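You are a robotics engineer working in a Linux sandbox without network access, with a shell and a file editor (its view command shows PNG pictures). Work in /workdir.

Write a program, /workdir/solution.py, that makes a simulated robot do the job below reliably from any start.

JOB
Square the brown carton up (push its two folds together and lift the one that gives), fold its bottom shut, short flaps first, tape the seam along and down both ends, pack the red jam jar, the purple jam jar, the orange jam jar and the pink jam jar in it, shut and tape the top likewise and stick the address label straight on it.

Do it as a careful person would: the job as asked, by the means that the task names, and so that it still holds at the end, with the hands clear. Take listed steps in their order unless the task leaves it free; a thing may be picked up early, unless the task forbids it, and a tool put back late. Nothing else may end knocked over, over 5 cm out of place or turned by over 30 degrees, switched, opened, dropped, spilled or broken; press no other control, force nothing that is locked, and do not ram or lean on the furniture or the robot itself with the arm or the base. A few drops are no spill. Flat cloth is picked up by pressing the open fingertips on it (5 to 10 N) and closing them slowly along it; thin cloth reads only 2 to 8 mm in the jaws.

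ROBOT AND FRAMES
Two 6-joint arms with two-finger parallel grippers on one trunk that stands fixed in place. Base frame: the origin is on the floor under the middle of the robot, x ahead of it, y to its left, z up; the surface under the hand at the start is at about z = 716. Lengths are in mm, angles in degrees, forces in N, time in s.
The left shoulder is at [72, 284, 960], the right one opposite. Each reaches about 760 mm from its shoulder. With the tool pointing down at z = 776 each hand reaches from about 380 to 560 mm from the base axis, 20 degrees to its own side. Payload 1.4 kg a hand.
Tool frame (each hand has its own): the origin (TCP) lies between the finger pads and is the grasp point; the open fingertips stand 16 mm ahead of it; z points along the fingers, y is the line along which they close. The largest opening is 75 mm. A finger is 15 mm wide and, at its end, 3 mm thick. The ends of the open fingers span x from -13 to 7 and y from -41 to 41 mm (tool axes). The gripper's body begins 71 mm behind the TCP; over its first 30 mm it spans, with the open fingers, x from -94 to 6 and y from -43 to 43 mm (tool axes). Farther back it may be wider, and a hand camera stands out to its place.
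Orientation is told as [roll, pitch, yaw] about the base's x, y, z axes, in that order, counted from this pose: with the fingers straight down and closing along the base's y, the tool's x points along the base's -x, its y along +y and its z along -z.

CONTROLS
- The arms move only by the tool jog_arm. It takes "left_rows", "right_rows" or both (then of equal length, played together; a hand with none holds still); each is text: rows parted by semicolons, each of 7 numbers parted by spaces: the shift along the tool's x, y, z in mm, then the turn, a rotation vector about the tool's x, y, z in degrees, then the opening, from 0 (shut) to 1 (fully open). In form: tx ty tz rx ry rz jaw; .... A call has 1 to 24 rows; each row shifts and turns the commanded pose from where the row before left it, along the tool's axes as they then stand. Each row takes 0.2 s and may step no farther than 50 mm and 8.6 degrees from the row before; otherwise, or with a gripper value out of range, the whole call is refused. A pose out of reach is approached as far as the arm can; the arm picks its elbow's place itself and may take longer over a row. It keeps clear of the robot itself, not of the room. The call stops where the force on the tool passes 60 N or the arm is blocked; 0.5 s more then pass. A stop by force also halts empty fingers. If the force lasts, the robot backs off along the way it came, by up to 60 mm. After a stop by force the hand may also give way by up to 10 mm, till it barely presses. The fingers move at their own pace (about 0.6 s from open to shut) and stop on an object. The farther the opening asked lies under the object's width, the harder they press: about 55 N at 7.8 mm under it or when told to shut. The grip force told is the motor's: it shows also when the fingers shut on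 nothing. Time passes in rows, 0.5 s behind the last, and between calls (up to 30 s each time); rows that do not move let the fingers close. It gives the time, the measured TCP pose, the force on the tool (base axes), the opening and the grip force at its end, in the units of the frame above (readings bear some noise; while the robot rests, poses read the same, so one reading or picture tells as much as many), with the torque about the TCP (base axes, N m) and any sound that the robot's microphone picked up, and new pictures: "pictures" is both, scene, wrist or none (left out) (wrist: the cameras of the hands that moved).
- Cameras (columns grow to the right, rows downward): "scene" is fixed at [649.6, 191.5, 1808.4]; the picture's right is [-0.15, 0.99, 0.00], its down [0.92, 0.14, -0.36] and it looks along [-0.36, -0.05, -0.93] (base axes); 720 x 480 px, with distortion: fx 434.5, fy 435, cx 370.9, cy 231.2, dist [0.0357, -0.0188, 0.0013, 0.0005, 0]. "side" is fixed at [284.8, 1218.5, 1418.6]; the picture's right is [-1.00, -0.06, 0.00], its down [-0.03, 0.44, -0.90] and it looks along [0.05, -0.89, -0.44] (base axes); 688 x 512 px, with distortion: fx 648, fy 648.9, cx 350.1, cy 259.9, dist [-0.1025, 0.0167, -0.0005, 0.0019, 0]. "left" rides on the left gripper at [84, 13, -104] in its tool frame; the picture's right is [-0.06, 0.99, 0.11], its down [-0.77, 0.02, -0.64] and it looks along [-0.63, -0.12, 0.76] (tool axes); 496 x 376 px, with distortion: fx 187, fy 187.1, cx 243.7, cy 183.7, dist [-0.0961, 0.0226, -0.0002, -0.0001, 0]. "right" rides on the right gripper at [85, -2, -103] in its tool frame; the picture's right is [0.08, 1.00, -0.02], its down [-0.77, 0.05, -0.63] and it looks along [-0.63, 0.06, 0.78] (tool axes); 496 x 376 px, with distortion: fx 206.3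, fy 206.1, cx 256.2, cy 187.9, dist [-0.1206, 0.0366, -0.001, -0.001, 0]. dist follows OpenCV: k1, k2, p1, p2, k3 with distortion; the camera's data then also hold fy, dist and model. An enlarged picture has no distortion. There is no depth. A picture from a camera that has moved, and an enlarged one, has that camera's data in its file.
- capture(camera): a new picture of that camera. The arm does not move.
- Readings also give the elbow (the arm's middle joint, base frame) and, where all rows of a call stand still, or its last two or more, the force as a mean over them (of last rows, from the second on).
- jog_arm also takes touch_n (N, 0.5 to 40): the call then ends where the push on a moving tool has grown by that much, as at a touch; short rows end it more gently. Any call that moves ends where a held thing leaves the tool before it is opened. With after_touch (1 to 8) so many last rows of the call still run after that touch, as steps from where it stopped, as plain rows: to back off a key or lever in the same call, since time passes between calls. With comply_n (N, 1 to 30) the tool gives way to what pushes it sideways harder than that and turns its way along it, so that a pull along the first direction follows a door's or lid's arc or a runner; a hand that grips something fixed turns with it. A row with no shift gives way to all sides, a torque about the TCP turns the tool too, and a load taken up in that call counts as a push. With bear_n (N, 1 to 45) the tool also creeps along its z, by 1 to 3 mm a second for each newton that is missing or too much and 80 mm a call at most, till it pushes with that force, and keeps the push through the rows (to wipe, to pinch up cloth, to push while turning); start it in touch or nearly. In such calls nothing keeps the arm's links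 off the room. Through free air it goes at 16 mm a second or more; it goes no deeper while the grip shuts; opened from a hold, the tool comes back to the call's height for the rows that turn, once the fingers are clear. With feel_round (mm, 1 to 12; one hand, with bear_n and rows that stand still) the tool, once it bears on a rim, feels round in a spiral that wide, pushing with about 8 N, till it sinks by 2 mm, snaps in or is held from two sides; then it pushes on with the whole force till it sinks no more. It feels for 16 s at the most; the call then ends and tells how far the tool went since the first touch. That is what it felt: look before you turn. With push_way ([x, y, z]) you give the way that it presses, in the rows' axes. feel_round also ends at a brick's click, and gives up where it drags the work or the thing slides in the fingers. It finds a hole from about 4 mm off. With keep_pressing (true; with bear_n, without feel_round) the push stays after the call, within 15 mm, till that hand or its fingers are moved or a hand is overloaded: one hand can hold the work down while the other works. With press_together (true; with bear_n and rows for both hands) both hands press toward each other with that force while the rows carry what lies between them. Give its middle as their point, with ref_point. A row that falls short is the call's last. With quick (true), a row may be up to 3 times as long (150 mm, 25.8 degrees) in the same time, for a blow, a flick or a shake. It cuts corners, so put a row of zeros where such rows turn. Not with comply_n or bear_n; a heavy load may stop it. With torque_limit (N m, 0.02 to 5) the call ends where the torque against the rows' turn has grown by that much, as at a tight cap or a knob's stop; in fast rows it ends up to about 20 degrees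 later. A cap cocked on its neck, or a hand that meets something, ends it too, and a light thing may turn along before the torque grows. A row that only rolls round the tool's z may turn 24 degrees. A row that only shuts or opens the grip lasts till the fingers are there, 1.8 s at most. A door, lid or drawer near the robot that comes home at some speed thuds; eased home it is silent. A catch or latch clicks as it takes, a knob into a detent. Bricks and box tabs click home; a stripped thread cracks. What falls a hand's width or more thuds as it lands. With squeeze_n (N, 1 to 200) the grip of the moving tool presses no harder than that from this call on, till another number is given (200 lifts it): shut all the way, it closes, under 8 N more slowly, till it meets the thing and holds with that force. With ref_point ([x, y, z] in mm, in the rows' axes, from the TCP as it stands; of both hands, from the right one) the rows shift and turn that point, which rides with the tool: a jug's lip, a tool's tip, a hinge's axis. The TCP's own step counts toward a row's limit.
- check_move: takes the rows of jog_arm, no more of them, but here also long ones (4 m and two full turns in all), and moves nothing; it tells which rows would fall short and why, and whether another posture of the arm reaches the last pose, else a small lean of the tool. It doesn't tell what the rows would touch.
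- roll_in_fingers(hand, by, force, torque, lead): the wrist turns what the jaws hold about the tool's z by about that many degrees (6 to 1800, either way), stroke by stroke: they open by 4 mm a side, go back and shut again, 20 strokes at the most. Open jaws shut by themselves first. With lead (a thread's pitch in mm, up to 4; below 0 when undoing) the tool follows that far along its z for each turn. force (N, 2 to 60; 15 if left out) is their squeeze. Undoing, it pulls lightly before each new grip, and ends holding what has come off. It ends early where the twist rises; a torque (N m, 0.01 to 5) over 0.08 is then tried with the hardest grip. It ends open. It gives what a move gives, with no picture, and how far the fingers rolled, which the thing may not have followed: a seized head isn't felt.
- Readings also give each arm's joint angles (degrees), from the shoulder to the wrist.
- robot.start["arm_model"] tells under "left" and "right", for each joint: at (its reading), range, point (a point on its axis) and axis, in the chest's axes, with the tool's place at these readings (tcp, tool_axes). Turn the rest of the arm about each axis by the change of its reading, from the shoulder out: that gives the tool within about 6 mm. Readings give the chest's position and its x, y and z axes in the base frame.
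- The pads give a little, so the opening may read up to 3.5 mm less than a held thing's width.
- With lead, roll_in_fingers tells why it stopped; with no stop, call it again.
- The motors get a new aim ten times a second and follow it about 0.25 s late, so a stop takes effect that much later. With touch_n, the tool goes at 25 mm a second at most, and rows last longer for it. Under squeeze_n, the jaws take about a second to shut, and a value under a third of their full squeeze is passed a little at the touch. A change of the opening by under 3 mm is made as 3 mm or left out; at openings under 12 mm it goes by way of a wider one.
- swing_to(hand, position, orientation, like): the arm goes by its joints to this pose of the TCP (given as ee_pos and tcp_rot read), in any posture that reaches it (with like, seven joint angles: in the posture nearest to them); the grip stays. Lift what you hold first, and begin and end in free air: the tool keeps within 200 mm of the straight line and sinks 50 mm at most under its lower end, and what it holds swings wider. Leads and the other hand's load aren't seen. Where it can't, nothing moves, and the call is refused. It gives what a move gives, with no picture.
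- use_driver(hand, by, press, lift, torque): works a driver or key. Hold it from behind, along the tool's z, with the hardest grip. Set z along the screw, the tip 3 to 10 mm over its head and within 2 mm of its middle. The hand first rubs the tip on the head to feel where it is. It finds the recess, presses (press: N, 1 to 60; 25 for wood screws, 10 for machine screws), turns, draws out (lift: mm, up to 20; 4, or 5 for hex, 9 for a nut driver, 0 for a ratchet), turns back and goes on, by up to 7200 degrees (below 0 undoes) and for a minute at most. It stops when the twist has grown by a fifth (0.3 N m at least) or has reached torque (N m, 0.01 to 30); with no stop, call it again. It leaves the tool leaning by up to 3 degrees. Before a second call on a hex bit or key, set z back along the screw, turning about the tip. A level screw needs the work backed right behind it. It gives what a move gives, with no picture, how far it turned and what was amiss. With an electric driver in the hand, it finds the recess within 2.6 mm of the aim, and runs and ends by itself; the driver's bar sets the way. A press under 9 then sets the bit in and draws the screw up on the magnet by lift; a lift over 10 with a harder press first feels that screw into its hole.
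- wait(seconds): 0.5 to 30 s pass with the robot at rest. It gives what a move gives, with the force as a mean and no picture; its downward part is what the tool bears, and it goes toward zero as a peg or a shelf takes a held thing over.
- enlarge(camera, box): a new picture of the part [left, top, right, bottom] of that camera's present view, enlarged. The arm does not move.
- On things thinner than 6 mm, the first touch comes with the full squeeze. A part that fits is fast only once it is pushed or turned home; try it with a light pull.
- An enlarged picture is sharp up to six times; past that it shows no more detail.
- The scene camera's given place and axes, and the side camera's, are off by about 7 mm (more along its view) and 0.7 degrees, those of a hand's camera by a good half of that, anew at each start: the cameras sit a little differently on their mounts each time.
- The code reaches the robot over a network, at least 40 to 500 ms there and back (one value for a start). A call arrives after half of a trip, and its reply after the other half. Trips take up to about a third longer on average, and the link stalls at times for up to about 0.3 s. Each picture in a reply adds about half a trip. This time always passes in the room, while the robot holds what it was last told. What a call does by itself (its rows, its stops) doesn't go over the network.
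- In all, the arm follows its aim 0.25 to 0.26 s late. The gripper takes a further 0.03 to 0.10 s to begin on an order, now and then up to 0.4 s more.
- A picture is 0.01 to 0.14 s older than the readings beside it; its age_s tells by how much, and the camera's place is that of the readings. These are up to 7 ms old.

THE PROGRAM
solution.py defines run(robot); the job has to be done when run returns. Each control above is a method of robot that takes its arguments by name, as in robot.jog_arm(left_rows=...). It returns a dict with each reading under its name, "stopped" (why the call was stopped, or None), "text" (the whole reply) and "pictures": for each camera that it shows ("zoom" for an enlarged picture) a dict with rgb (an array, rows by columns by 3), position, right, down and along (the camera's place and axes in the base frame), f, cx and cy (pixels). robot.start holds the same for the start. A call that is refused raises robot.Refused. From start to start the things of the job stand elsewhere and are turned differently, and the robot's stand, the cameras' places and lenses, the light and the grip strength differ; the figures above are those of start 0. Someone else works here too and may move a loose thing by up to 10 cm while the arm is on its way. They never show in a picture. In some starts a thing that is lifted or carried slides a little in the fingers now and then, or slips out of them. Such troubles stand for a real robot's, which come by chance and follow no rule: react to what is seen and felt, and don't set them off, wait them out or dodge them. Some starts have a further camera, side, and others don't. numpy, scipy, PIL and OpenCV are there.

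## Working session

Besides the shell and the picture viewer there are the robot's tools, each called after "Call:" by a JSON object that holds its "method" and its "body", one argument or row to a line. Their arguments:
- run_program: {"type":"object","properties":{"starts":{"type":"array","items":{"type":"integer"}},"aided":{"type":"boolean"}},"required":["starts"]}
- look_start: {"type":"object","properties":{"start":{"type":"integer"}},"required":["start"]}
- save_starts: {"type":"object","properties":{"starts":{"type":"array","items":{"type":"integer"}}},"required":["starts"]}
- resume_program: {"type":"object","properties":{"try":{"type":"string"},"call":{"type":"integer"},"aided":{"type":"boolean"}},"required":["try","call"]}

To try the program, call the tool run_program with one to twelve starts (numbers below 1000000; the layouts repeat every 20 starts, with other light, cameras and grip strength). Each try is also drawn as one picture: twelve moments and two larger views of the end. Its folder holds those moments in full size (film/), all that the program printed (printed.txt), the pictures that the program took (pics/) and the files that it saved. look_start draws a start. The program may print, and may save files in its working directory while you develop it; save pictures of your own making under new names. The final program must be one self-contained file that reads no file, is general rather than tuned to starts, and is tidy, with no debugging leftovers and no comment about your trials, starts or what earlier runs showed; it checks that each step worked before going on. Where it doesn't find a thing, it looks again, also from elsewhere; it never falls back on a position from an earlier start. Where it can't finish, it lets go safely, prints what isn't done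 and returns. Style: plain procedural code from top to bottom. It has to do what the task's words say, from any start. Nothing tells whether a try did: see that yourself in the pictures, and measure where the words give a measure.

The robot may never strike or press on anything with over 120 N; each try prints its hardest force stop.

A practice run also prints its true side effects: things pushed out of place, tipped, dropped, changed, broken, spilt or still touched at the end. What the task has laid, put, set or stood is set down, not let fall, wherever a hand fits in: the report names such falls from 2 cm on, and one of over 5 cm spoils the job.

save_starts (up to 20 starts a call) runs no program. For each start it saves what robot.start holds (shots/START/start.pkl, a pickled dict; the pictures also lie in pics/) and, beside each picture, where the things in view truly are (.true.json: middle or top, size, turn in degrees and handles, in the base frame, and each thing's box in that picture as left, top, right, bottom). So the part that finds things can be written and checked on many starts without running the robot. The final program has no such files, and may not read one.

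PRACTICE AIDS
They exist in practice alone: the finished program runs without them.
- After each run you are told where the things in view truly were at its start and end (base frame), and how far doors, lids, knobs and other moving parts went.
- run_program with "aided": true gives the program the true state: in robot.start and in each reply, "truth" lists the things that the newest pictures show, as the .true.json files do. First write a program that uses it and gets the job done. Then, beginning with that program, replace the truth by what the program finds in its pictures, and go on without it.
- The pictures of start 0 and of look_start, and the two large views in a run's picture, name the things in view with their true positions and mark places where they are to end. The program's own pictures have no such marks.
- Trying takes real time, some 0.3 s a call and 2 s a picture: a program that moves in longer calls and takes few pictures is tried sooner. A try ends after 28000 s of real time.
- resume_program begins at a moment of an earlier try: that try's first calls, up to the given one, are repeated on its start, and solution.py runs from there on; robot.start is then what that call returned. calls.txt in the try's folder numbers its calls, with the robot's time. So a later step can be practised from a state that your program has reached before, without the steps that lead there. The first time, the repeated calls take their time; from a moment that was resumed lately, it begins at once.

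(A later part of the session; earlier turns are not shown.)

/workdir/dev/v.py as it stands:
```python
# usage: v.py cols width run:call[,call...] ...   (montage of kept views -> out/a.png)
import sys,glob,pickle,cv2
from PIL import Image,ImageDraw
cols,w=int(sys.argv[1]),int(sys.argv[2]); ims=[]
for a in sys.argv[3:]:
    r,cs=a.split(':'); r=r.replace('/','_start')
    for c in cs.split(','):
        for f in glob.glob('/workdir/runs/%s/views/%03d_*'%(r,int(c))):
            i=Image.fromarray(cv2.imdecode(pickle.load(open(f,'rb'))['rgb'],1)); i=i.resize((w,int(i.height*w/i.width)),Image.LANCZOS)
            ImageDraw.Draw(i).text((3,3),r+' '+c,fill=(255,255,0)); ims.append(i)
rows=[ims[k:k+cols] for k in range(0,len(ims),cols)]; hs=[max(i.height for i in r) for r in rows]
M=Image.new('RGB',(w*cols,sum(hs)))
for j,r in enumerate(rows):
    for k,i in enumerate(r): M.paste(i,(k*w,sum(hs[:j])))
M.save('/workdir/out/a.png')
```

```bash
cd /workdir && cat src/c_vision.py
```

```text
# ---------------------------------------------------------------- pictures

def look(robot, camera, around=None, reach=250.0):
    """A picture with all that is needed to measure in it; the scene camera can enlarge the part around a point."""
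    if around is None:
        picture = robot.capture(camera=camera)["pictures"][camera]
    else:
        whole = S["scene"]
        pixels = project(whole, around + reach * np.vstack([np.eye(3), -np.eye(3)]) @ whole["axes"].T)
        box = np.clip([pixels.min(axis=0), pixels.max(axis=0)], 0, whole["rgb"].shape[1::-1])
        picture = robot.enlarge(camera=camera, box=[int(edge) for edge in box.ravel()])["pictures"]["zoom"]
    view = {"camera": camera, "rgb": picture["rgb"], "middle": vec(picture["cx"], picture["cy"]),
            "focal": vec(picture["f"], picture.get("fy", picture["f"])), "dist": vec(*picture.get("dist", np.zeros(5))),
            "told": (vec(*picture["position"]), np.column_stack([picture[key] for key in ("right", "down", "along")])),
            "arms": {hand: (motor_angles(hand), opening(hand) / 75) for hand in HANDS}}
    keep_view(view)  #DEV
    return develop(view)


def camera_pose(view):
    """Where a camera truly was, by what is known of the joints' and the mounts' errors."""
    camera, (eye, A) = view["camera"], view["told"]
    eye, A = eye + A @ S["mount"][camera][:3], A @ from_rotvec(S["mount"][camera][3:])
    if camera in HANDS:
        q = view["arms"][camera][0]
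        (told, true), (T, R) = forward(camera, np.array([q, q + misread(camera, q)]))
        eye, A = rectified(camera, eye, A)
        eye, A = true + R @ T.T @ (eye - told), R @ T.T @ A
    return eye, A


def develop(view):
    """Adds the camera's true pose, the arms, and the colours as they differ from the table's."""
    view["eye"], view["axes"] = camera_pose(view)
    spheres = np.vstack([balls(hand, q + misread(hand, q), jaw) for hand, (q, jaw) in view["arms"].items()])
    view["balls"] = spheres[norm(spheres[:, :3] - view["eye"]) > spheres[:, 3] + 30]
    light = np.log(cv2.GaussianBlur(view["rgb"].astype(np.float32), (0, 0), 0.8) + 4)
    hues = np.dstack([light[..., 0] - light[..., 1], light[..., 1] - light[..., 2], light.mean(axis=2)])
    view["tint"] = S["tint"].get(view["camera"], vec(-0.07, 0.2, 4.6))
    seen = sample(hues, project(view, table_grid(np.arange(280, 620, 8), np.arange(-400, 500, 8))))
    seen = seen[np.abs(seen - view["tint"]) @ vec(1, 0.3, 0.1) < (0.1 if view["camera"] in S["tint"] else 0.3)]
    if len(seen) > 300:
        cool = seen[:, 0] - seen[:, 1] / 3
        view["tint"] = np.median(seen[np.abs(cool - np.percentile(cool, 25)) < 0.04], axis=0)
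    view["hues"] = hues - view["tint"]
    return view


def table_grid(xs, ys, height=0.0):
    return np.stack(np.meshgrid(xs, ys, [S["table"] + height], indexing="ij"), axis=-1)[:, :, 0]


def project(view, points):
    """The pixels of points; not a number for those behind the camera or far to its side."""
    d = (points - view["eye"]) @ view["axes"]
    depth = np.where(d[..., 2] > 0.38 * norm(d), d[..., 2], np.nan)
    x, y, (k1, k2, p1, p2, k3) = d[..., 0] / depth, d[..., 1] / depth, view["dist"]
    r = x * x + y * y
    g = 1 + r * (k1 + r * (k2 + r * k3))
    bent = np.stack([x * g + 2 * p1 * x * y + p2 * (r + 2 * x * x), y * g + p1 * (r + 2 * y * y) + 2 * p2 * x * y], axis=-1)
    return view["middle"] + view["focal"] * bent


def sample(image, pixels):
    """An image's values at a grid of pixels; not a number outside it."""
    pixels = np.nan_to_num(pixels, nan=-9).astype(np.float32)
    return cv2.remap(image.astype(np.float32, copy=False), pixels[..., 0], pixels[..., 1], cv2.INTER_LINEAR, borderValue=(np.nan,) * 3)


def hidden(view, points, spare=3.0):
    """Which points an arm hides."""
    rays, middles = points - view["eye"], view["balls"][:, :3] - view["eye"]
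    along = unit(rays) @ middles.T
    nearest = np.clip(along, 0, norm(rays)[..., None])
    return (norm(middles) ** 2 - 2 * along * nearest + nearest ** 2 < (view["balls"][:, 3] + spare) ** 2).any(axis=-1)


def in_sight(view, points):
    pixels = project(view, points)
    return ((pixels > 4) & (pixels < vec(*view["rgb"].shape[1::-1]) - 5)).all(axis=-1) & ~hidden(view, points)


# Each colour test is above zero for its colour.

def brown(hues):
    return np.minimum(hues[..., 0] / 0.35, (hues[..., 0] + hues[..., 1]) / 0.58) - 0.5


def card(hues):
    return np.minimum(brown(hues), 0.65 - hues[..., 1])


def green(hues):
    return np.minimum(0.085 - np.abs(hues[..., 0] - hues[..., 1] / 3), 0.3 - np.abs(hues[..., 1])) * 6


def red(hues):
    return np.minimum(hues[..., 0] - 0.55, hues[..., 0] - hues[..., 1] - 0.48)


def yellow(hues):
    return hues[..., 1] - 0.6


def white(hues):
    return np.minimum(hues[..., 2] - 0.22, 0.3 - np.abs(hues[..., 0] + hues[..., 1]))


# ---------------------------------------------------------------- finding things

CELL = 4.0
MAP_X, MAP_Y = np.arange(60, 900, CELL), np.arange(-720, 760, CELL)


def from_above(view, colour, height=0.0):
    """A map of the table as if all in view lay at one height: 1 for the colour, -1 for others, 0 where it isn't seen."""
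    points = table_grid(MAP_X, MAP_Y, height)
    return (np.nan_to_num(np.clip(8 * colour(sample(view["hues"], project(view, points))), -1, 1)) * ~hidden(view, points)).astype(np.float32)


def stamp(shape, yaw, reach):
    """A shape, given as a function of its own x and y, drawn on the map's cells."""
    x, y = np.mgrid[-reach:reach + 1:CELL, -reach:reach + 1:CELL]
    return shape(x * cos(yaw) + y * sin(yaw), y * cos(yaw) - x * sin(yaw)).astype(np.float32)


def oblong(x, y, length, width):
    return 1.0 * ((np.abs(x) < length / 2) & (np.abs(y) < width / 2))


def best_match(seen, shape, yaws, reach):
    """How well a shape of signed weights fits a map at best (1 is perfect), and its x, y and yaw there."""
    found = []
    for yaw in yaws:
        weights = stamp(shape, yaw, reach)
        _, score, _, (j, i) = cv2.minMaxLoc(cv2.filter2D(seen, -1, weights / np.abs(weights).sum(), borderType=cv2.BORDER_CONSTANT))
        found.append((score, MAP_X[i], MAP_Y[j], yaw))
    score, *place = max(found)
    return score, vec(*place)


def pierced(view, points, slabs):
    """Which rays from the camera through the points meet a slab."""
    middles, A, halves = slabs
    start = np.einsum("sj,sjk->sk", view["eye"] - middles, A)
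    way = np.einsum("nj,sjk->nsk", points - view["eye"], A) + 1e-9
    one, two = (-halves - start) / way, (halves - start) / way
    return (np.maximum(np.minimum(one, two).max(axis=2), 0) < np.maximum(one, two).min(axis=2)).any(axis=1)


def covered(view, slabs, spare=4.0):
    """A map of where slabs hide the table."""
    points = table_grid(MAP_X, MAP_Y)
    return pierced(view, points.reshape(-1, 3), (*slabs[:2], slabs[2] + spare)).reshape(points.shape[:2])


def on_slabs(slabs, which, local):
    return slabs[0][which] + np.einsum("njk,nk->nj", slabs[1][which], local)


def outline_marks(view, colour, slabs, reach):
    """Points on the slabs' outline, each with the nearest edge of the image across it: slab, place on it, normal, pixel."""
    rim = [(k, *(side * np.eye(3)[1 - run]), *np.eye(3)[run], t)
           for k, half in enumerate(slabs[2]) for run in (0, 1) for side in (1, -1)
           for t in np.linspace(-half[run], half[run], 3 + int(half[run] / 4.5))[1:-1]]
    rim = np.array(rim)
    which, out, run = rim[:, 0].astype(int), rim[:, 1:4], rim[:, 4:7]
    local = out * slabs[2][which] + run * rim[:, 7:]
    across = unit(np.cross(np.einsum("nj,njk->nk", on_slabs(slabs, which, local) - view["eye"], slabs[1][which]), run))
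    across *= np.sign((across * out).sum(axis=1))[:, None]
    local[:, 2] = np.sign(across[:, 2]) * slabs[2][which, 2]
    points, beside = on_slabs(slabs, which, local), on_slabs(slabs, which, local + across / 4)
    keep = in_sight(view, points) & ~pierced(view, beside, slabs) & ~pierced(view, on_slabs(slabs, which, local + 5 * across), slabs)
    which, local, run, points, beside = which[keep], local[keep], run[keep], points[keep], beside[keep]
    if not keep.any():
        return which, local, np.zeros((0, 2)), np.zeros((0, 2))
    pixels = project(view, points)
    normal = unit(project(view, on_slabs(slabs, which, local + run)) - pixels)[:, ::-1] * (1, -1)
    normal *= 4 * ((project(view, beside) - pixels) * normal).sum(axis=1)[:, None]
    steps = np.linspace(-reach, reach, 41)
    values = colour(sample(view["hues"], pixels[:, None] + steps[:, None] * normal[:, None]))
    before, after = values[:, :-1], values[:, 1:]
    edges = np.where((before > 0) & (after <= 0), steps[:-1] + before / (before - after + 1e-9) * reach / 20, np.inf)
    edge = edges[np.arange(len(edges)), np.abs(edges).argmin(axis=1)]
    pixels += np.where(np.isfinite(edge), edge, np.nan)[:, None] * normal
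    steps = np.linspace(-4, 4, 17)
    for _ in range(2):
        hues = sample(view["hues"], pixels[:, None] + steps[:, None] * unit(normal)[:, None])
        fall = np.maximum(-np.diff(np.clip(colour(hues) + 0.5, 0, 1.3) * np.exp(hues[..., 2])), 1e-4) ** 3
        pixels += (fall @ (steps[1:] - 0.25) / fall.sum(axis=1))[:, None] * unit(normal)
    return which, local, normal, pixels


def misfit(view, slabs, marks):
    """How many millimetres each mark lies outside its edge."""
    which, local, normal, pixels = marks
    return ((project(view, on_slabs(slabs, which, local)) - pixels) * normal).sum(axis=1) / (normal ** 2).sum(axis=1)


def fit(views, colour, model, guess, doubt, reaches):
    """Fits the numbers of a model of slabs to the outline of a colour. Gives them, their covariance and the share of the outline found."""
    numbers, free = guess.astype(float), np.flatnonzero(doubt)
    for reach in reaches:
        marks = [outline_marks(view, colour, model(numbers), reach) for view in views]

        def misses(trial):
            slabs = model(trial)
            return np.concatenate([misfit(view, slabs, found) for view, found in zip(views, marks)])

        miss = misses(numbers)
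        slopes = np.column_stack([misses(numbers + 0.1 * np.eye(len(guess))[k]) - miss for k in free]) / 0.1
        seen = np.isfinite(slopes).all(axis=1)
        miss, slopes, change = miss[seen], slopes[seen], np.zeros(len(free))
        for width in (reach, reach / 2, reach / 3, reach / 4, reach / 4):
            weighted = slopes.T / (1 + ((miss + slopes @ change) / width) ** 2) ** 2 / (2 + reach)
            cover = np.linalg.inv(weighted @ slopes + np.diag(1 / doubt[free] ** 2))
            change = -cover @ (weighted @ miss + (numbers - guess)[free] / doubt[free] ** 2)
        numbers[free] += change
    draw_fit(views, model(numbers), marks)  #DEV
    return numbers, cover, (np.abs(miss + slopes @ change) < 2.5).sum() / max(len(seen), 12)


# ---------------------------------------------------------------- the carton

# The carton's numbers: the middle of its front wall, its turn (yaw, tip, roll), the angle between its walls,
# and the angles of the bottom flaps and the top flaps on the front, right, back and left wall.
PLACE, YAW, TIP, ROLL, SKEW, BOTTOM, TOP = slice(0, 3), 3, 4, 5, 6, slice(7, 11), slice(11, 15)
CARD = 3.5
HALF_LONG, HALF_SHORT, HALF_HIGH, FLAP = 101.75, 76.75, 48.2, 76.2


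def carton_axes(numbers):
    return about(2, numbers[YAW]) @ about(0, numbers[TIP]) @ about(1, numbers[ROLL])


def carton_slabs(numbers):
    """The four walls and eight flaps as middles, axes and half sizes."""
    skew = numbers[SKEW]
    rise, long, short = vec(cos(skew), 0, sin(skew)), 100 + sin(skew) * CARD / 2, 75 + sin(skew) * CARD / 2
    layer = UP * CARD * max(cos(skew), 0) ** 2
    middles = np.array([0 * X, long * X + short * rise, 2 * short * rise + layer, short * rise - long * X + layer])
    A = about(1, -vec(0, skew, 180, 180 + skew))
    widths, hinges = vec(100, 75, 100, 75), HALF_HIGH - vec(0, 3.8, 0, 3.8)
    slabs = [(middles, A, np.column_stack([widths, hinges, np.full(4, CARD / 2)]))]
    for end, angles in ((-1, numbers[BOTTOM]), (1, numbers[TOP])):
        F = A @ about(0, end * angles)
        slabs.append((middles + end * (hinges[:, None] * Y + FLAP / 2 * F[..., 1]), F,
                      np.column_stack([widths - 3, np.full(4, FLAP / 2), np.full(4, CARD / 2)])))
    middles, A, halves = map(np.concatenate, zip(*slabs))
    return numbers[PLACE] + middles @ carton_axes(numbers).T, carton_axes(numbers) @ A, halves


def upper_face(numbers):
    """The upper face of the flat carton, as slabs without thickness."""
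    middles, A, halves = (part[[2, 3, 6, 7, 10, 11]] for part in carton_slabs(numbers))
    return middles + UP * CARD / 2, A, halves * (1, 1, 0.01)


def find_flat_carton(view):
    """The numbers of the flat carton in a picture of the whole table, or None."""
    score, (x, y, yaw) = best_match(from_above(view, card), lambda x, y: 3 * oblong(x, y, 350, 249) - 2 * oblong(x, y, 382, 281),
                                    np.arange(-150, -30, 3), 240)
    if score < 0.5:
        return None
    guess = np.r_[x - 75 * cos(yaw), y - 75 * sin(yaw), S["table"] + CARD / 2, yaw, 0, 0, 2, np.zeros(8)]
    return fit([view], brown, upper_face, guess, np.r_[20, 20, 0, 5, np.zeros(11)], (16, 10))[0]


# ---------------------------------------------------------------- the other things

# In the tape gun's own axes: x from the handle to the nose, z up as it lies, counted from the middle of the tape's width.
GUN_HEIGHT, HUB, HANDLE, ROLLER = 25.0, vec(37, 11, 0), vec(-91, -17, 0), vec(142, -48, 0)
GUN_BALLS = np.array([(x, -17, 0, 17) for x in range(-145, -20, 24)] + [(37 + 27 * cos(k), 11 + 27 * sin(k), 2, 30) for k in range(0, 360, 45)]
                     + [(-25, -20, -8, 20), (70, -42, -8, 20), (105, -25, 0, 24), (128, -52, 0, 25), (138, -42, 0, 22)], float)
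TRAY_FLOOR, JAR_SHAPE = 5.5, 2.84       # a jar's height over its lid's radius


def joined(*parts):
    return tuple(map(np.concatenate, zip(*parts)))


def slab(middle, A, half):
    return middle[None], A[None], vec(*half)[None]


def disc(middle, radius, A=np.eye(3)):
    return np.tile(middle, (8, 1)), A @ about(2, np.arange(0, 180, 22.5)), np.tile(vec(radius, radius / 5, 0.1), (8, 1))


def lying(place, height):
    """The middle and axes of a thing at x, y and yaw on the table."""
    return vec(*place[:2], S["table"] + height), about(2, place[2])


def gun_red(middle, A):
    return joined(slab(middle + A @ HANDLE, A, (66, 11.5, 10)), disc(middle + A @ (HUB + 25 * UP), 36.5, A))


def gun_boxes(place):
    middle, A = lying(place, GUN_HEIGHT)
    return [(middle + A @ at, A, half) for at, half in ((HANDLE, vec(68, 14, 16)), (HUB, vec(52, 52, 33)), (vec(115, -40, 0), vec(40, 32, 28)))]


def find_gun(robot, view):
    def shape(x, y):
        off = np.hypot(x - HUB[0], y - HUB[1])
        return 1.5 * (off < 36) - 0.5 * (off < 52) + 2 * oblong(x + 91, y + 17, 130, 24) - 0.5 * oblong(x + 91, y + 17, 150, 56)

    score, place = best_match(from_above(view, red, 38), shape, np.arange(-180, 180, 5), 172)
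    if score > 0.45:
        near = look(robot, "scene", lying(place, 30)[0], 190) if view["camera"] == "scene" else view
        place, _, share = fit([near], red, lambda x: gun_red(*lying(x, GUN_HEIGHT)), place, vec(10, 10, 5), (10, 5, 3))
        log("gun", fm(place, 1), "%.2f %.2f" % (score, share))  #DEV
        return place if share > 0.5 else None


def find_label(robot, view):
    score, place = best_match(from_above(view, white, 75), lambda x, y: 1.7 * oblong(x, y, 114, 76) - 0.7 * oblong(x, y, 146, 112),
                              np.arange(-85, 95, 5), 96)
    if score > 0.45:
        near = look(robot, "scene", lying(place, 75)[0], 120) if view["camera"] == "scene" else view
        place, _, share = fit([near], white, lambda x: slab(*lying(x, 75), (57, 38, 0.1)), place, vec(10, 10, 5), (8, 4, 3))
        log("label", fm(place, 1), "%.2f %.2f" % (score, share))  #DEV
        return place if share > 0.5 else None


def feeder_boxes(place):
    middle, A = lying(place, 75)
    return [(middle + A @ vec(26, 0, -38), A, vec(60, 61, 38)), (middle, A, vec(57, 38, 1))]


def tray_boxes(place):
    return [(*lying(place, 8), vec(place[3], place[3], 16) / 2)]


def find_tray(_, view):
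    seen = -from_above(view, green, 10) * (S["on table"] > 0)
    seen[covered(view, carton_slabs(S["carton"])) | (MAP_Y > 100)] = -1
    found = []
    for size in range(172, 220, 8):
        score, place = best_match(seen, lambda x, y: 4 * oblong(x, y, size, size) - 3 * oblong(x, y, size + 28, size + 28), np.arange(-45, 45, 3), 168)
        found.append((score, *place, size - 8))
    log("tray", fm(max(found), 2))  #DEV
    return vec(*max(found)[1:]) if max(found)[0] > 0.5 else None


def find_lids(view, around, reach, height, radii=np.arange(21, 28, 0.5)):
    """The round edges of a lid's size near a place, as x, y, z and radius, the clearest first."""
    steps, (x, y), found = np.arange(-reach, reach + 1.0), np.mgrid[-30:31, -30:31], []
    points = table_grid(around[0] + steps, around[1] + steps, height)
    light = cv2.GaussianBlur(np.log(sample(view["rgb"], project(view, points)) + 10), (0, 0), 0.6)
    edges = np.nan_to_num(((np.gradient(light, axis=0) + 1j * np.gradient(light, axis=1)) ** 2).sum(axis=2))
    edges /= np.abs(edges) + 0.01
    for radius in radii:
        ring = np.exp(-(np.hypot(x, y) - radius) ** 2 + 2j * np.arctan2(y, x))
        score = (cv2.filter2D(edges.real, -1, ring.real) + cv2.filter2D(edges.imag, -1, ring.imag)) / np.abs(ring).sum()
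        peaks = (score > 0.48) & (score == cv2.dilate(score, np.ones((9, 9))))
        found += [(value, *point, radius) for value, point in zip(score[peaks], points[peaks])]
    lids = []
    for value, *lid in sorted(found, reverse=True):
        if all(norm(known[:2] - lid[:2]) > 40 for known in lids):
            tell_lid(view, value, lid)  #DEV
            lids.append(vec(*lid))
    return lids


def largest_patch(mask):
    """The corners, in x and y, of the hull round a map's largest patch."""
    patch = max(cv2.findContours(mask.astype(np.uint8), cv2.RETR_EXTERNAL, cv2.CHAIN_APPROX_SIMPLE)[0], key=cv2.contourArea, default=None)
    if patch is None or cv2.contourArea(patch) * CELL ** 2 < 12000:
        return np.zeros((0, 2))
    return cv2.approxPolyDP(cv2.convexHull(patch), 2, True)[:, 0, ::-1] * CELL + (MAP_X[0], MAP_Y[0])


def find_placard(view, known):
    """A box that holds the placard, leaning back from the line of its foot."""
    pale = from_above(view, lambda hues: np.minimum(hues[..., 0] - hues[..., 1] / 3 - 0.05, -yellow(hues))) > 0
    pale &= ~known & (S["on table"] > 8) & (MAP_X > 500)[:, None]
    corners = largest_patch(cv2.morphologyEx(cv2.medianBlur(pale.astype(np.uint8), 7), cv2.MORPH_OPEN, np.ones((7, 7))))
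    sides = [(one, two) for one, two in zip(corners, np.roll(corners, 1, axis=0)) if abs(one[1] - two[1]) > 180]
    if not sides:
        return [(vec(800, 0, S["table"]), np.eye(3), vec(200, 600, 280))]
    one, two = sorted(min(sides, key=lambda side: side[0][0] + side[1][0]), key=lambda corner: corner[1])
    A = about(2, atan(*(two - one)[::-1]) - 90) @ about(1, 15)
    return [(vec(*(one + two) / 2, S["table"]) + A @ vec(60, 0, 150), A, vec(60, norm(two - one) / 2 + 15, 150))]


def find_cloth(view):
    corners = largest_patch((from_above(view, yellow) > 0) & (S["on table"] > 0) & (MAP_X > 500)[:, None])
    if len(corners) < 3:
        return []
    middle, size, yaw = cv2.minAreaRect(corners.astype(np.float32))
    return [(*lying((*middle, yaw), 8), vec(*size, 16) / 2)]


def find_bench():
    """A box for the higher furniture that begins at the table's right end."""
    top = table_grid(MAP_X, MAP_Y)[S["on table"] > 0]
    right, left = (top[np.abs(top[:, 1] - y) < CELL, 0].min() for y in (-250, 350))
    A = about(2, atan(right - left, 600))
    return [(A @ vec(400, (top @ A)[:, 1].min() - 295, S["table"]), A, vec(700, 300, 175))]


def distance_inside(mask):
    inner, outer = (cv2.distanceTransform(part.astype(np.uint8), cv2.DIST_L2, 5) for part in (mask, ~mask))
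    return (inner - outer) * CELL


def on_map(chart, points):
    i, j = (np.clip(np.rint((points[..., k] - axis[0]) / CELL).astype(int), 0, len(axis) - 1) for k, axis in enumerate((MAP_X, MAP_Y)))
    return chart[i, j]


def find_table(view):
    """A map of how far each place lies inside the table's edge."""
    bare = cv2.medianBlur(from_above(view, green), 3) > 0
    count, labels, sizes, _ = cv2.connectedComponentsWithStats(cv2.morphologyEx(bare.astype(np.uint8), cv2.MORPH_OPEN, np.ones((3, 3))))
    middle = np.unique(labels[(MAP_X > 300) & (MAP_X < 650)][:, np.abs(MAP_Y) < 380])
    bare = np.isin(labels, [k for k in middle if k and sizes[k, cv2.CC_STAT_AREA] > 300])
    hull = cv2.fillConvexPoly(np.zeros(bare.shape, np.uint8), cv2.convexHull(np.argwhere(bare)[:, ::-1].astype(np.int32)), 1)
    return distance_inside(hull > 0)
```

```bash
cd /workdir && dev/l 076 399 8; cat src/d_survey.py
```

```text
== 8
[403] see 3 (356,96,780) y28 t89 r0 sk89 (90,90,90,90)(-2,0,5,-1) (0.75,0.75) sd1.0 ERR (1,0,4) y0 t2 r0 sk0 (_,0,_,0)(-3,2,3,-2)
[409] @ near (356,96,776) y28 t88 r0 sk90 (_,_,88,90)(1,0,1,96) L(477,89,159) F(0,0,-7) g3 R(356,-7,99) F(-1,-1,-5) g0
[411] @ bent (355,97,776) y27 t88 r0 sk90 (_,_,88,90)(1,42,1,98) L(441,68,144) F(2,0,-6) g3 R(354,-7,97) F(0,0,-5) g0
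[413] @ opened (355,97,776) y28 t88 r0 sk90 (_,_,88,90)(1,37,1,99) L(412,53,147) F(-4,-1,-1) g75 R(353,-7,96) F(1,1,-5) g0
[416] @ far (355,96,777) y28 t88 r0 sk90 (88,_,_,90)(1,93,1,100) L(393,41,99) F(-1,0,-4) g75 R(353,-8,95) F(0,0,-5) g0
[417] see 1 (355,97,780) y28 t89 r0 sk89 (90,90,90,90)(-1,94,3,94) (0.94) sd1.9 ERR (0,0,4) y0 t1 r0 sk0 (2,_,_,0)(-2,1,2,-6)
[417] off (6,10,43)
[422] @ short (355,97,776) y28 t88 r0 sk90 (88,90,88,_)(1,96,1,97) L(393,42,96) F(0,0,-4) g75 R(302,-33,219) F(2,1,-1) g0
[424] see 2 (355,97,780) y28 sk90 (90,90,90,90)(-2,94,4,94) (0.95) sd0.9 ERR (0,0,3) y0 t2 r0 sk0 (2,0,2,_)(-3,-2,3,-3)
[426]    !! ARMS 12 / 19 -14
[428] @ right (355,97,776) y28 t88 r0 sk90 (88,90,88,_)(1,98,37,99) L(392,39,95) F(1,-3,-4) g75 R(411,-8,152) F(-1,6,-6) g0
[428]    !! ARMS 0 / 32 -7
[431] @ out (356,93,782) y28 t92 r0 sk90 (_,_,88,90)(1,89,85,89) L(342,125,172) F(0,-1,-1) g0 R(407,1,111) F(0,1,-7) g0
[435] see 1 (354,97,780) y28 sk90 (90,90,90,90)(90,90,90,90) (0.99) sd2.1 ERR (-1,1,3) y0 t2 r0 sk0 (2,_,2,_)(0,0,0,0)
[442] @ held (356,94,781) y28 t91 r0 sk90 (88,90,88,_)(90,90,89,90) L(352,102,175) F(-1,2,3) g0 R(415,47,108) F(0,5,-15) g0
[445] gun (327.0,323.0,-52.2) 0.48 0.89
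[449] @ taken gun (324,320,794) y-51 t1 in hand (0,-1,4) g21.9 ['rip', 'rip', 'rip', 'snap']
[452]    lag (-2,-1,3)
[453] @ near gun (239,-43,1000) y-154 t90 in hand (5,2,8) roller (-133,1,77) F (-1,1,2) R (30,3,53) g21.9 ['rip', 'rip', 'rip', 'snap']
[454]    >> heard: rip
[454]    lag (-7,1,-2)
[455] @ press gun (255,-33,924) y-147 t91 in hand (5,5,8) roller (-115,-1,2) F (4,0,0) R (24,3,53) g21.9 ['rip', 'rip', 'snap', 'rip']
[456]    >> heard: snap, rip, rip
[456]    lag (-3,0,0)
[457] @ edge gun (289,-15,988) y-148 t90 in hand (5,3,8) roller (-81,0,66) F (-1,1,1) R (24,4,53) g21.9 ['snap', 'rip', 'rip']
[458]    >> heard: rip, rip
[458]    lag (1,1,0)
[459] @ half gun (353,17,991) y-148 t91 in hand (2,4,6) roller (-26,-1,62) F (1,1,-5) R (24,4,53) g21.9 ['rip', 'rip', 'rip', 'rip']
[459] TROUBLE the tape did not run


# ---------------------------------------------------------------- getting to know the arms

def survey_postures(robot, hand, points, steepness, distance, count):
    """Postures far apart from each other, on the hand's own side, from which its camera sees some points."""
    view, side = look(robot, hand), 1 if hand == "left" else -1
    q = np.random.default_rng(1).uniform((-60, -15, 40, -78, 25, -112), (60, 85, 165, 78, 155, 112), (30000, 6))
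    spheres = balls(hand, q)
    q = q[(room(spheres, hand).min(axis=0) > 40) & ((side * spheres[..., 1] - spheres[..., 3]).min(axis=1) > 45)]
    p, R = forward(hand, view["arms"][hand][0])
    eye, A = R.T @ (view["eye"] - p), R.T @ view["axes"]
    sights = []
    for p, R, spheres in zip(*forward(hand, q), balls(hand, q)):
        trial = dict(view, eye=p + R @ eye, axes=R @ A, balls=spheres[:16])
        away = trial["eye"] - points.mean(axis=0)
        steep = unit(away)[2]
        sights.append(in_sight(trial, points).mean() - 3 * abs(steep - np.clip(steep, *steepness)) - max(0, norm(away) - distance) / 300)
    q = q[np.array(sights) >= min(0.78, np.sort(sights)[-60])]
    scaled, chosen = q / vec(25, 25, 30, 40, 35, 70), [0]
    for _ in range(count):
        chosen.append(norm(scaled[:, None] - scaled[chosen]).min(axis=1).argmax())
    return sorted(q[chosen[1:]], key=lambda one: one[5])


def sighting(view):
    """The flat carton's pose in a camera's own axes, with the weights that its six numbers deserve, or None."""
    doubt = np.r_[30, 30, 30, 5, 5, 5, np.zeros(9)]
    numbers, cover, share = fit([develop(view)], brown, upper_face, S["carton"], doubt, (60, 30, 15, 8, 4, 4))
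    log("sight", view["n"], view["camera"], fm((numbers - S["carton"])[:6], 1), fm(np.sqrt(np.diag(cover)), 1), "%.2f" % share)  #DEV
    if share < 0.6:
        return None
    A, arm = carton_axes(numbers), np.radians(numbers[PLACE] - view["eye"])
    spin, wobble = np.eye(6), np.eye(6)
    spin[3:, 3:], wobble[:3, 3:] = A[:, [2, 0, 1]], np.cross(arm, np.eye(3))
    cover = 2 * spin @ cover @ spin.T + wobble * vec(0.7, 0.7, 0.7, 0.15, 0.15, 0.15) ** 2 @ wobble.T * (view["camera"] in HANDS)
    return view, (numbers[PLACE] - view["eye"]) @ view["axes"], view["axes"].T @ A, np.linalg.inv(np.linalg.cholesky(cover))


def calibrate(views):
    """Finds the arms' and the cameras' errors that make all pictures agree on the flat carton. Gives the pictures that do."""
    sightings = [found for found in map(sighting, views) if found]
    # For each arm: the joints' offsets, the base's shift and tilt, the camera's shift and turn. Then the scene camera's, and the hand cameras' scale.
    usual = np.r_[np.tile(np.r_[0, 0.25, 0.3, np.zeros(7), -0.7, np.zeros(6)], 2), np.zeros(6), 1.008]
    spread = np.r_[np.tile(np.repeat([0.5, 2.2, 20, 0.3, 3, 0.25], [3, 3, 3, 2, 3, 3]), 2), 4, 4, 10, 0.45, 0.45, 0.45, 0.01]

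    def misses(x):
        parts = [(x[4:] - usual) / spread]
        S["carton"][:4], S["mount"]["scene"] = x[:4], x[38:44]
        for hand, arm in zip(HANDS, x[4:38].reshape(2, -1)):
            S["offsets"][hand], S["mount"][hand] = arm[:6], arm[11:]
            S["base"][hand] = BASE[hand] + arm[6:9], from_rotvec(vec(*arm[9:11], 0))
            ahead = BASE[hand] + vec(280, 0, -100)
            parts.append((forward(hand, joints(hand, *rectified(hand, ahead, DOWN_POSE)) + arm[:6])[0] - ahead - 3 * UP) / 4)
        for view, place, A, weights in sightings:
            eye, C = camera_pose(view)
            parts.append(weights @ np.r_[eye + C @ place * x[44] ** (view["camera"] in HANDS) - x[:3], rotvec(C @ A @ about(2, -x[3]))])
        return np.concatenate(parts)

    solved = least_squares(misses, np.r_[S["carton"][:4], usual], loss="soft_l1", f_scale=2.0, ftol=1e-4, x_scale=np.r_[5, 5, 5, 1, spread])
    left_over = norm(misses(solved.x)[len(usual) + 6:].reshape(-1, 6))
    S["table"] = S["carton"][2] - CARD / 2
    log("calib", fm(S["carton"][:4], 1), fm(left_over), "scale %.3f" % solved.x[44], *[fm(a, 1) for a in solved.x[4:38].reshape(2, -1)])  #DEV
    return [view for (view, *_), miss in zip(sightings, left_over) if miss < 8]


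def overview(robot):
    """A picture of the whole table, with the arms out of the way."""
    swing(robot, aside("left"), aside("right"))
    S["scene"] = look(robot, "scene")
    return S["scene"]


def watching(hand, point, aside=0.0):
    """A waypoint from which a hand's camera, held high and some degrees to the side, looks toward a place."""
    way = about(2, aside) @ unit((point - BASE[hand]) * (1, 1, 0))
    place = vec(*(BASE[hand] + 270 * way)[:2], S["table"] + 290)
    return tip(hand, place, lean(way, 5, about(2, -1.5 * aside) @ -way))


def look_down(robot, hand, point):
    swing(robot, **{hand: watching(hand, point)})
    return look(robot, hand)


def search(robot, name, finder, hand, view=None):
    """What a finder gives: from the picture at hand, else from a clear overview, else from a hand's camera."""
    side = 1 if hand == "left" else -1
    for take in (lambda: view or look(robot, "scene"), lambda: overview(robot),
                 lambda: look_down(robot, hand, vec(450, 150 * side, 0)), lambda: look_down(robot, hand, vec(450, 450 * side, 0))):
        found = finder(robot, take())
        if found is not None:
            return found
    raise Trouble("the %s was not found" % name)


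def get_to_know_arms(robot):
    """Looks at the flat carton from many postures, which shows the arms' and cameras' errors and the table's height."""
    S["things"] = {"low things": [(vec(500, 0, 700), np.eye(3), vec(500, 900, 130))], "placard": [(vec(900, 0, 700), np.eye(3), vec(320, 900, 320))],
                   "bench": [(vec(300, -900, 700), np.eye(3), vec(600, 440, 200))]}
    grip(robot, 0.0, 0.0)
    for _ in range(3):
        S["carton"] = search(robot, "carton", lambda _, view: find_flat_carton(view), "left", overview(robot))
        middle = S["carton"][PLACE] + 75 * carton_axes(S["carton"])[:, 0]
        views = [look(robot, "scene", middle, 260)]
        angles = np.arange(0, 360, 15)
        rim = np.column_stack([np.clip(250 * cos(angles), -180, 180), np.clip(180 * sin(angles), -130, 130), 0 * angles])
        for pair in zip(*[survey_postures(robot, hand, middle + rim @ carton_axes(S["carton"]).T, (0.55, 1), 480, 12) for hand in HANDS]):
            swing(robot, *[(*forward(hand, q), 0.0) for hand, q in zip(HANDS, pair)])
            S["reading"] = robot.wait(seconds=0.5)
            views += [look(robot, hand) for hand in HANDS]
        calibrate(views)
        good = calibrate(views)
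        tints = {camera: [view["tint"] for view in good if view["camera"] == camera] for camera in S["mount"]}
        if tints["scene"] and min(len(tints[hand]) for hand in HANDS) >= 8:
            S["tint"] = {camera: np.median(seen, axis=0) for camera, seen in tints.items()}
            return
    raise Trouble("the pictures of the carton do not agree")


def find_jars(robot, view, count):
    """The lids of the jars that are still to be packed; their size tells their height."""
    tray = lying(S["tray"], 40)[0]
    near = look(robot, "scene", tray, 210) if view["camera"] == "scene" else view
    height, (middle, A) = 74, carton_frame()
    for _ in range(2):
        lids = [lid for lid in find_lids(near, tray, 210, height) if box_gap(lid[None], middle, A, HALF_BULK) > -35][:count]
        if len(lids) < count:
            return None
        height = TRAY_FLOOR + JAR_SHAPE * np.mean(lids, axis=0)[3]
    return lids


def jar_boxes(lids):
    return [(lid[:3] - UP * 37, about(2, yaw), vec(27, 12, 37)) for lid in lids for yaw in (0, 45, 90, 135)]


def see_jars(robot, view, count):
    S["tray"] = search(robot, "tray", find_tray, "right", view)
    lids = search(robot, "set of jars", lambda robot, view: find_jars(robot, view, count), "right", view)
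    S["things"].update(tray=tray_boxes(S["tray"]), jars=jar_boxes(lids))
    return lids


def take_stock(robot):
    """Finds all things on the table."""
    view = overview(robot)
    S["on table"] = find_table(view)
    S["gun"] = search(robot, "tape gun", find_gun, "left", view)
    S["label"] = search(robot, "label", find_label, "left", view)
    see_jars(robot, view, 4)
    S["things"] = {"gun": gun_boxes(S["gun"]), "feeder": feeder_boxes(S["label"]), "tray": S["things"]["tray"], "jars": S["things"]["jars"]}
    known = covered(view, joined(carton_slabs(S["carton"]), *[slab(*box) for boxes in S["things"].values() for box in boxes]), 10)
    S["things"].update(placard=find_placard(view, known), cloth=find_cloth(view), bench=find_bench())
```

View /workdir/runs/076_start8/film.png

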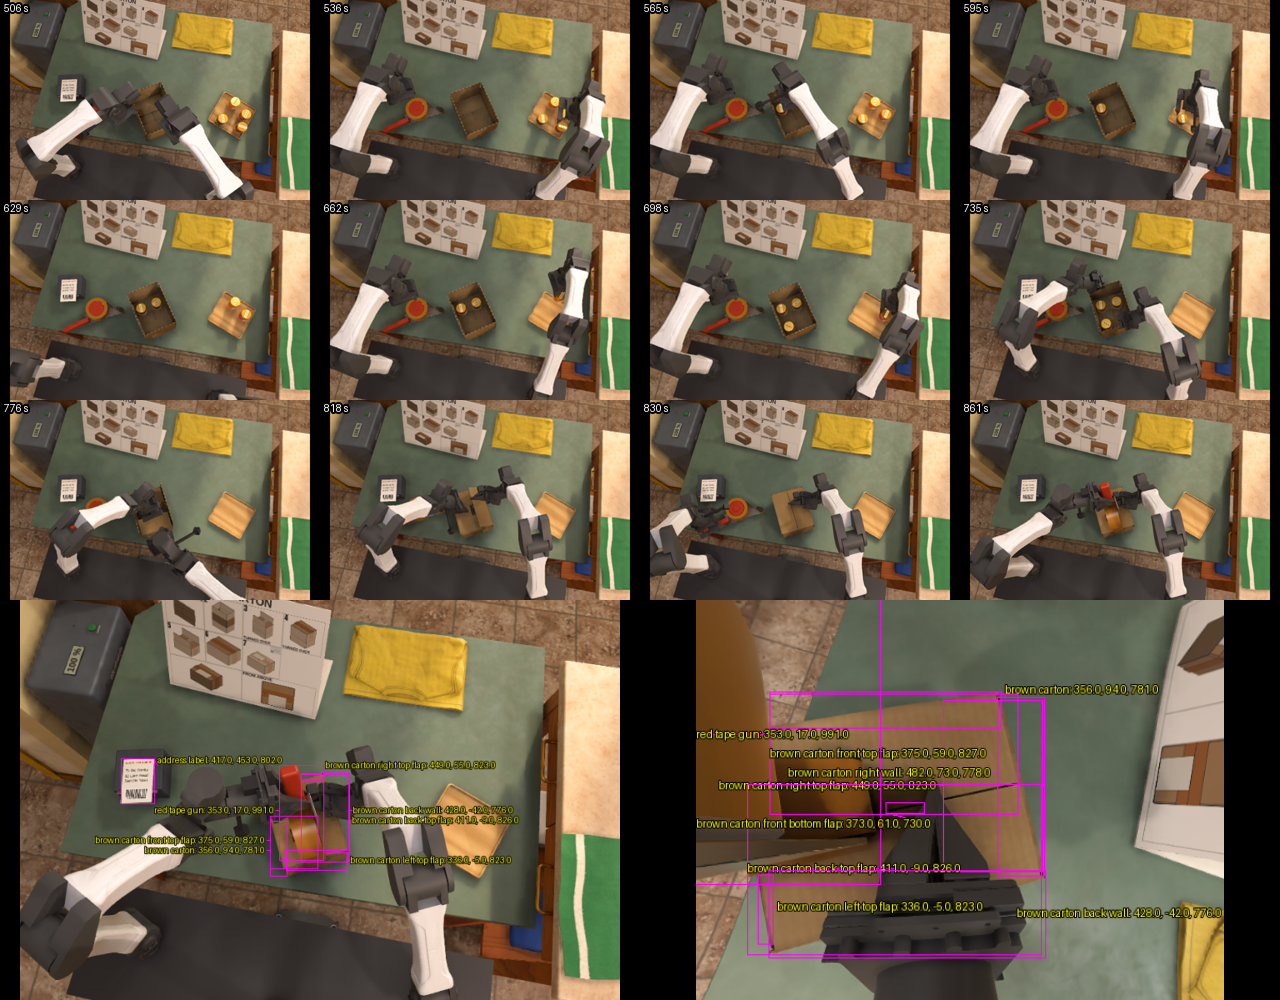

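```bash
cd /workdir && python3 dev/v.py 3 520 076/8:453,455,457,459 073/8:209,211; cat dev/trg.py; python3 dev/trg.py 076/8 450 459; grep -n -E "heard|@" runs/073_start8/log.txt | cut -c1-200 | head -40
```

```text
# usage: trg.py run/start from to : roller per call in the carton's frame of the first call
exec(open('/workdir/dev/off.py').read())
r=sys.argv[1]; state(r,int(sys.argv[2])); o,A=carton_frame(); last=None
for n in range(int(sys.argv[2]),int(sys.argv[3])+1):
    if state(r,n)!=n: continue
    at=S["in hand"][0]+S["in hand"][1]@(ROLLER-2.5*Y)
    p,R=forward('left',S['aim']['left'][:6]); G=A.T@pose('left')[1]@S["in hand"][1]
    s=['roller',fm((fingertip('left',at)-o)@A),'aim',fm((p+R@at-o)@A),'F',fm(felt('left',at)@A),'nose',fm(G[:,0],2),'axis',fm(G[:,2],2),'q',fm(posture('left')),'d',fm(S['aim']['left'][:6]-posture('left'),1),'R',fm((fingertip('right')-o)@A)]
    if s!=last: print(n,*s)
    last=s
450 roller (-112,154,137) aim (-113,155,142) F (1,4,3) nose (-0.89,-0.35,-0.30) axis (-0.46,0.71,0.53) q (11,-20,136,21,129,-40) d (0.4,0.2,-0.7,0.8,1.0,0.4) R (30,3,53)
451 roller (-59,168,102) aim (-60,170,100) F (-0,-0,-0) nose (-0.20,-0.00,-0.98) axis (0.00,1.00,-0.00) q (-1,-45,147,6,152,4) d (0.7,0.3,-0.0,0.5,0.6,0.2) R (30,3,53)
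452 roller (-133,1,77) aim (-135,-0,80) F (-1,1,2) nose (-0.13,0.01,-0.99) axis (-0.01,1.00,0.01) q (-52,-18,143,-26,101,-6) d (0.5,-0.5,0.1,-0.1,0.9,-0.7) R (30,3,53)
454 roller (-109,-1,2) aim (-58,-6,13) F (4,0,0) nose (-0.11,-0.01,-0.99) axis (-0.00,1.00,-0.01) q (-48,-4,154,-52,105,-5) d (1.6,0.1,-0.8,-1.0,-4.9,5.2) R (31,3,53)
456 roller (-74,-0,66) aim (-77,-0,66) F (-1,1,1) nose (-0.12,-0.01,-0.99) axis (-0.01,1.00,-0.01) q (-39,-13,143,-31,113,-4) d (0.3,0.3,-0.7,0.8,0.8,-0.6) R (30,4,53)
458 roller (-19,-1,62) aim (-34,35,23) F (1,1,-5) nose (-0.23,-0.01,-0.97) axis (0.00,1.00,-0.01) q (-24,-2,135,-33,129,-8) d (0.3,1.9,1.0,6.4,-1.2,1.2) R (30,4,53)
3:[209] @ near gun (241,-56,1075) y-147 t90 in hand (6,1,8) roller (-135,-3,83) F (-0,-0,-0) R (32,10,57) g21.9 []
5:[211] @ press gun (256,-44,992) y-145 t91 in hand (6,6,9) roller (-116,-2,0) F (4,1,1) R (25,10,57) g21.9 []
6:[212]    >> heard: rip, rip
10:[215] @ edge gun (287,-23,1062) y-128 t92 in hand (5,2,8) roller (-84,-3,70) F (-0,1,-0) R (25,10,57) g21.9 ['rip', 'rip']
11:[216]    >> heard: rip, rip, rip
13:[217] @ half gun (350,11,1064) y-143 t92 in hand (3,4,6) roller (-27,-3,62) F (1,0,-6) R (25,9,53) g21.9 ['rip', 'rip', 'rip', 'rip']
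15:[220]    >> heard: rip, rip, rip
17:[221] @ along gun (479,88,1056) y-147 t91 in hand (5,3,5) roller (60,-3,62) F (0,-0,-6) R (3,-42,55) g21.9 ['rip', 'rip', 'rip', 'rip']
18:[222]    >> heard: rip
20:[223] @ over gun (577,149,1003) y-147 t91 in hand (4,0,5) roller (127,-2,35) F (-1,-0,-1) R (3,-42,55) g21.9 ['rip', 'rip', 'rip', 'rip']
21:[224]    >> heard: rip, rip
23:[225] @ wall gun (562,145,965) y-149 t91 in hand (1,-2,7) roller (115,5,-3) F (-6,-1,-2) R (10,-41,55) g21.9 ['rip', 'rip', 'rip', 'rip']
24:[226]    >> heard: snap
25:[227] @ cut gun (517,119,984) y-148 t90 in hand (1,-2,6) roller (110,5,-10) F (-6,0,-1) R (6,-40,55) g21.9 ['rip', 'rip', 'rip', 'snap']
26:[233] @ taped (341,89,850) y33 t90 r-0 sk90 (nan,nan,0,nan)(88,90,88,90) L(379,199,451) F(-3,2,-3) g22 R(437,-49,256) F(1,0,-0) g0
27:[239] @ laid gun (329,323,755) y-52 t0 g59.8 ['rip', 'rip', 'rip', 'snap']
28:[243] @ end (341,89,850) y33 t90 r-0 sk90 (2,nan,nan,1)(88,90,88,90) L(267,126,290) F(-0,0,0) g60 R(252,-107,290) F(0,-0,-0) g0
```

View /workdir/out/a.png

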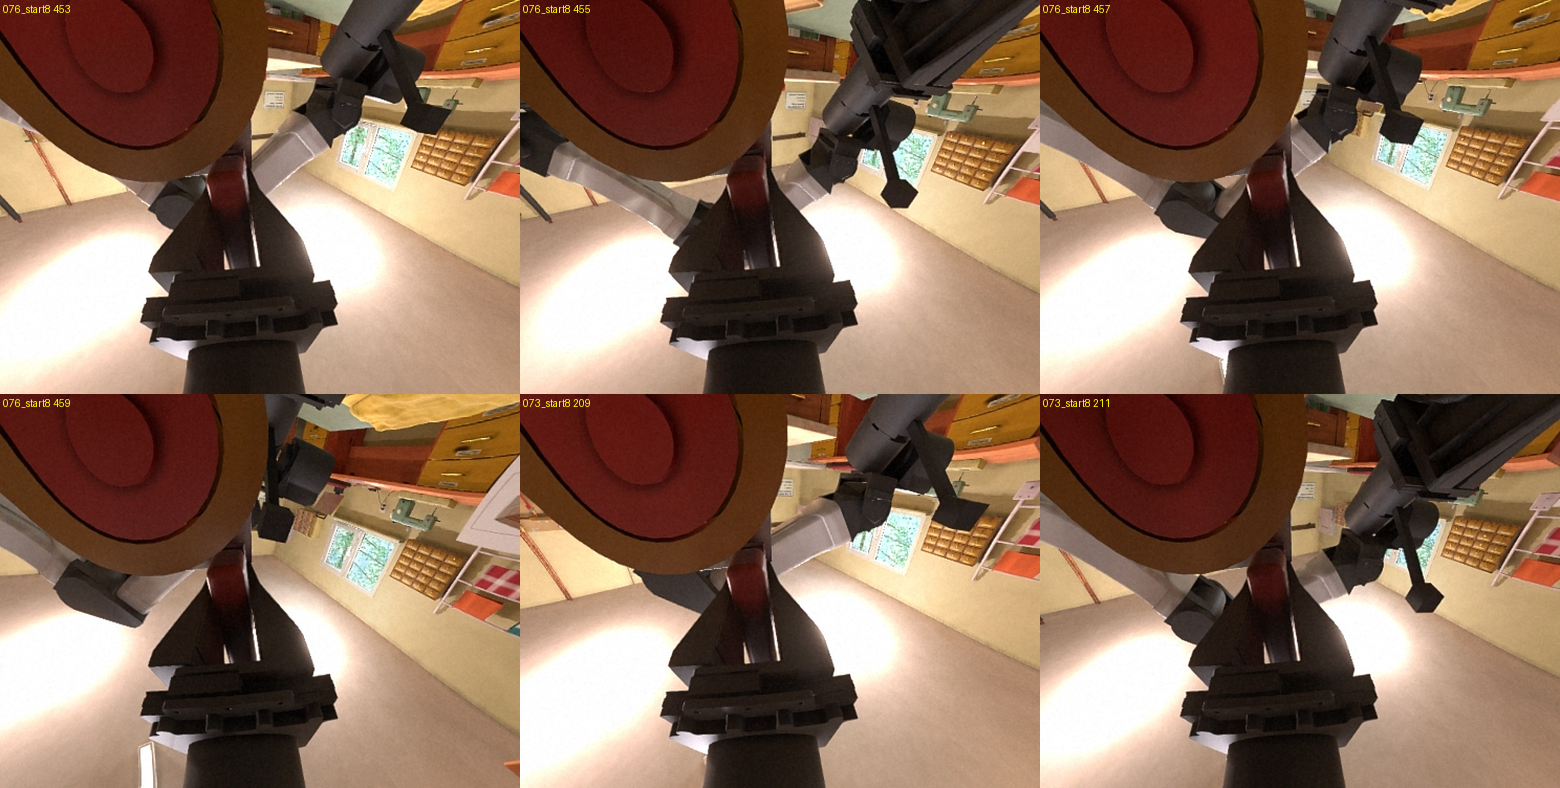

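```bash
cd /workdir && ls runs/076_start8/film runs/076_start8/views runs/072_start8/views runs/071_start8/views | tr '\n' ' '; python3 dev/v.py 2 760 076/8:445 071/8:196,197
```

```text
runs/071_start8/views: 195_scene.pkl 196_scene.pkl 198_scene.pkl 199_scene.pkl 201_scene.pkl 202_scene.pkl 206_left.pkl 209_left.pkl 211_left.pkl 214_left.pkl 219_left.pkl 221_left.pkl 223_left.pkl 228_scene.pkl 229_right.pkl 235_left.pkl  runs/072_start8/views: 209_left.pkl 211_left.pkl 217_left.pkl 221_left.pkl  runs/076_start8/film: 00_506s.png 01_536s.png 02_565s.png 03_595s.png 04_629s.png 05_662s.png 06_698s.png 07_735s.png 08_776s.png 09_818s.png 10_830s.png 11_861s.png  runs/076_start8/views: 401_scene.pkl 402_left.pkl 403_right.pkl 409_scene.pkl 411_scene.pkl 413_scene.pkl 416_scene.pkl 417_scene.pkl 420_scene.pkl 421_left.pkl 422_right.pkl 423_scene.pkl 424_right.pkl 428_scene.pkl 431_scene.pkl 435_scene.pkl 440_scene.pkl 441_left.pkl 442_right.pkl 444_scene.pkl 445_scene.pkl 449_left.pkl 453_left.pkl 455_left.pkl 457_left.pkl 459_left.pkl 
```

```bash
cd /workdir && python3 dev/v.py 2 760 076/8:445 071/8:202; ls out | head -100 | tr '\n' ' '; cat dev/gun0.py | head -30; ls *.md notes* 2>/dev/null
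```

```text
a.png b.png cal0.pkl cal1.pkl cal10.pkl cal11.pkl cal12.pkl cal13.pkl cal14.pkl cal15.pkl cal16.pkl cal17.pkl cal18.pkl cal19.pkl cal2.pkl cal3.pkl cal4.pkl cal5.pkl cal6.pkl cal7.pkl cal8.pkl cal9.pkl lay0.pkl lay1.pkl lay10.pkl lay11.pkl lay12.pkl lay13.pkl lay14.pkl lay15.pkl lay16.pkl lay17.pkl lay18.pkl lay19.pkl lay2.pkl lay3.pkl lay4.pkl lay5.pkl lay6.pkl lay7.pkl lay8.pkl lay9.pkl m0.png m1.png m2.png m3.png s.png sights.pkl import sys,json; sys.path.insert(0,'/workdir/dev')
from lib import *
from PIL import Image
cam={k:(np.array(v) if isinstance(v,list) else v) for k,v in json.load(open('runs/002_start2/pics/005_zoom.json')).items()}
im=np.array(Image.open('runs/002_start2/pics/005_zoom.png').convert('RGB'))
outs=[]
for z in (718+53,718+44,718+2):
    x,y=np.meshgrid(np.arange(-180,190,1/3),np.arange(90,-90,-1/3))
    uv=project(cam,np.stack([x+530,y+320,0*x+z],-1).reshape(-1,3)).reshape(*x.shape,2).astype(np.float32)
    o=cv2.remap(im,uv[...,0],uv[...,1],cv2.INTER_CUBIC)
    for k in range(-180,190,20): o[::4,(k+180)*3]=(255,255,0); cv2.putText(o,str(k),((k+180)*3,12),0,.4,(255,255,255))
    for k in range(-80,90,20): o[(90-k)*3,::4]=(255,255,0); cv2.putText(o,str(k),(0,(90-k)*3),0,.4,(255,255,255))
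    outs.append(o)
Image.fromarray(np.vstack(outs[:1])).save('/workdir/out/b.png')
```

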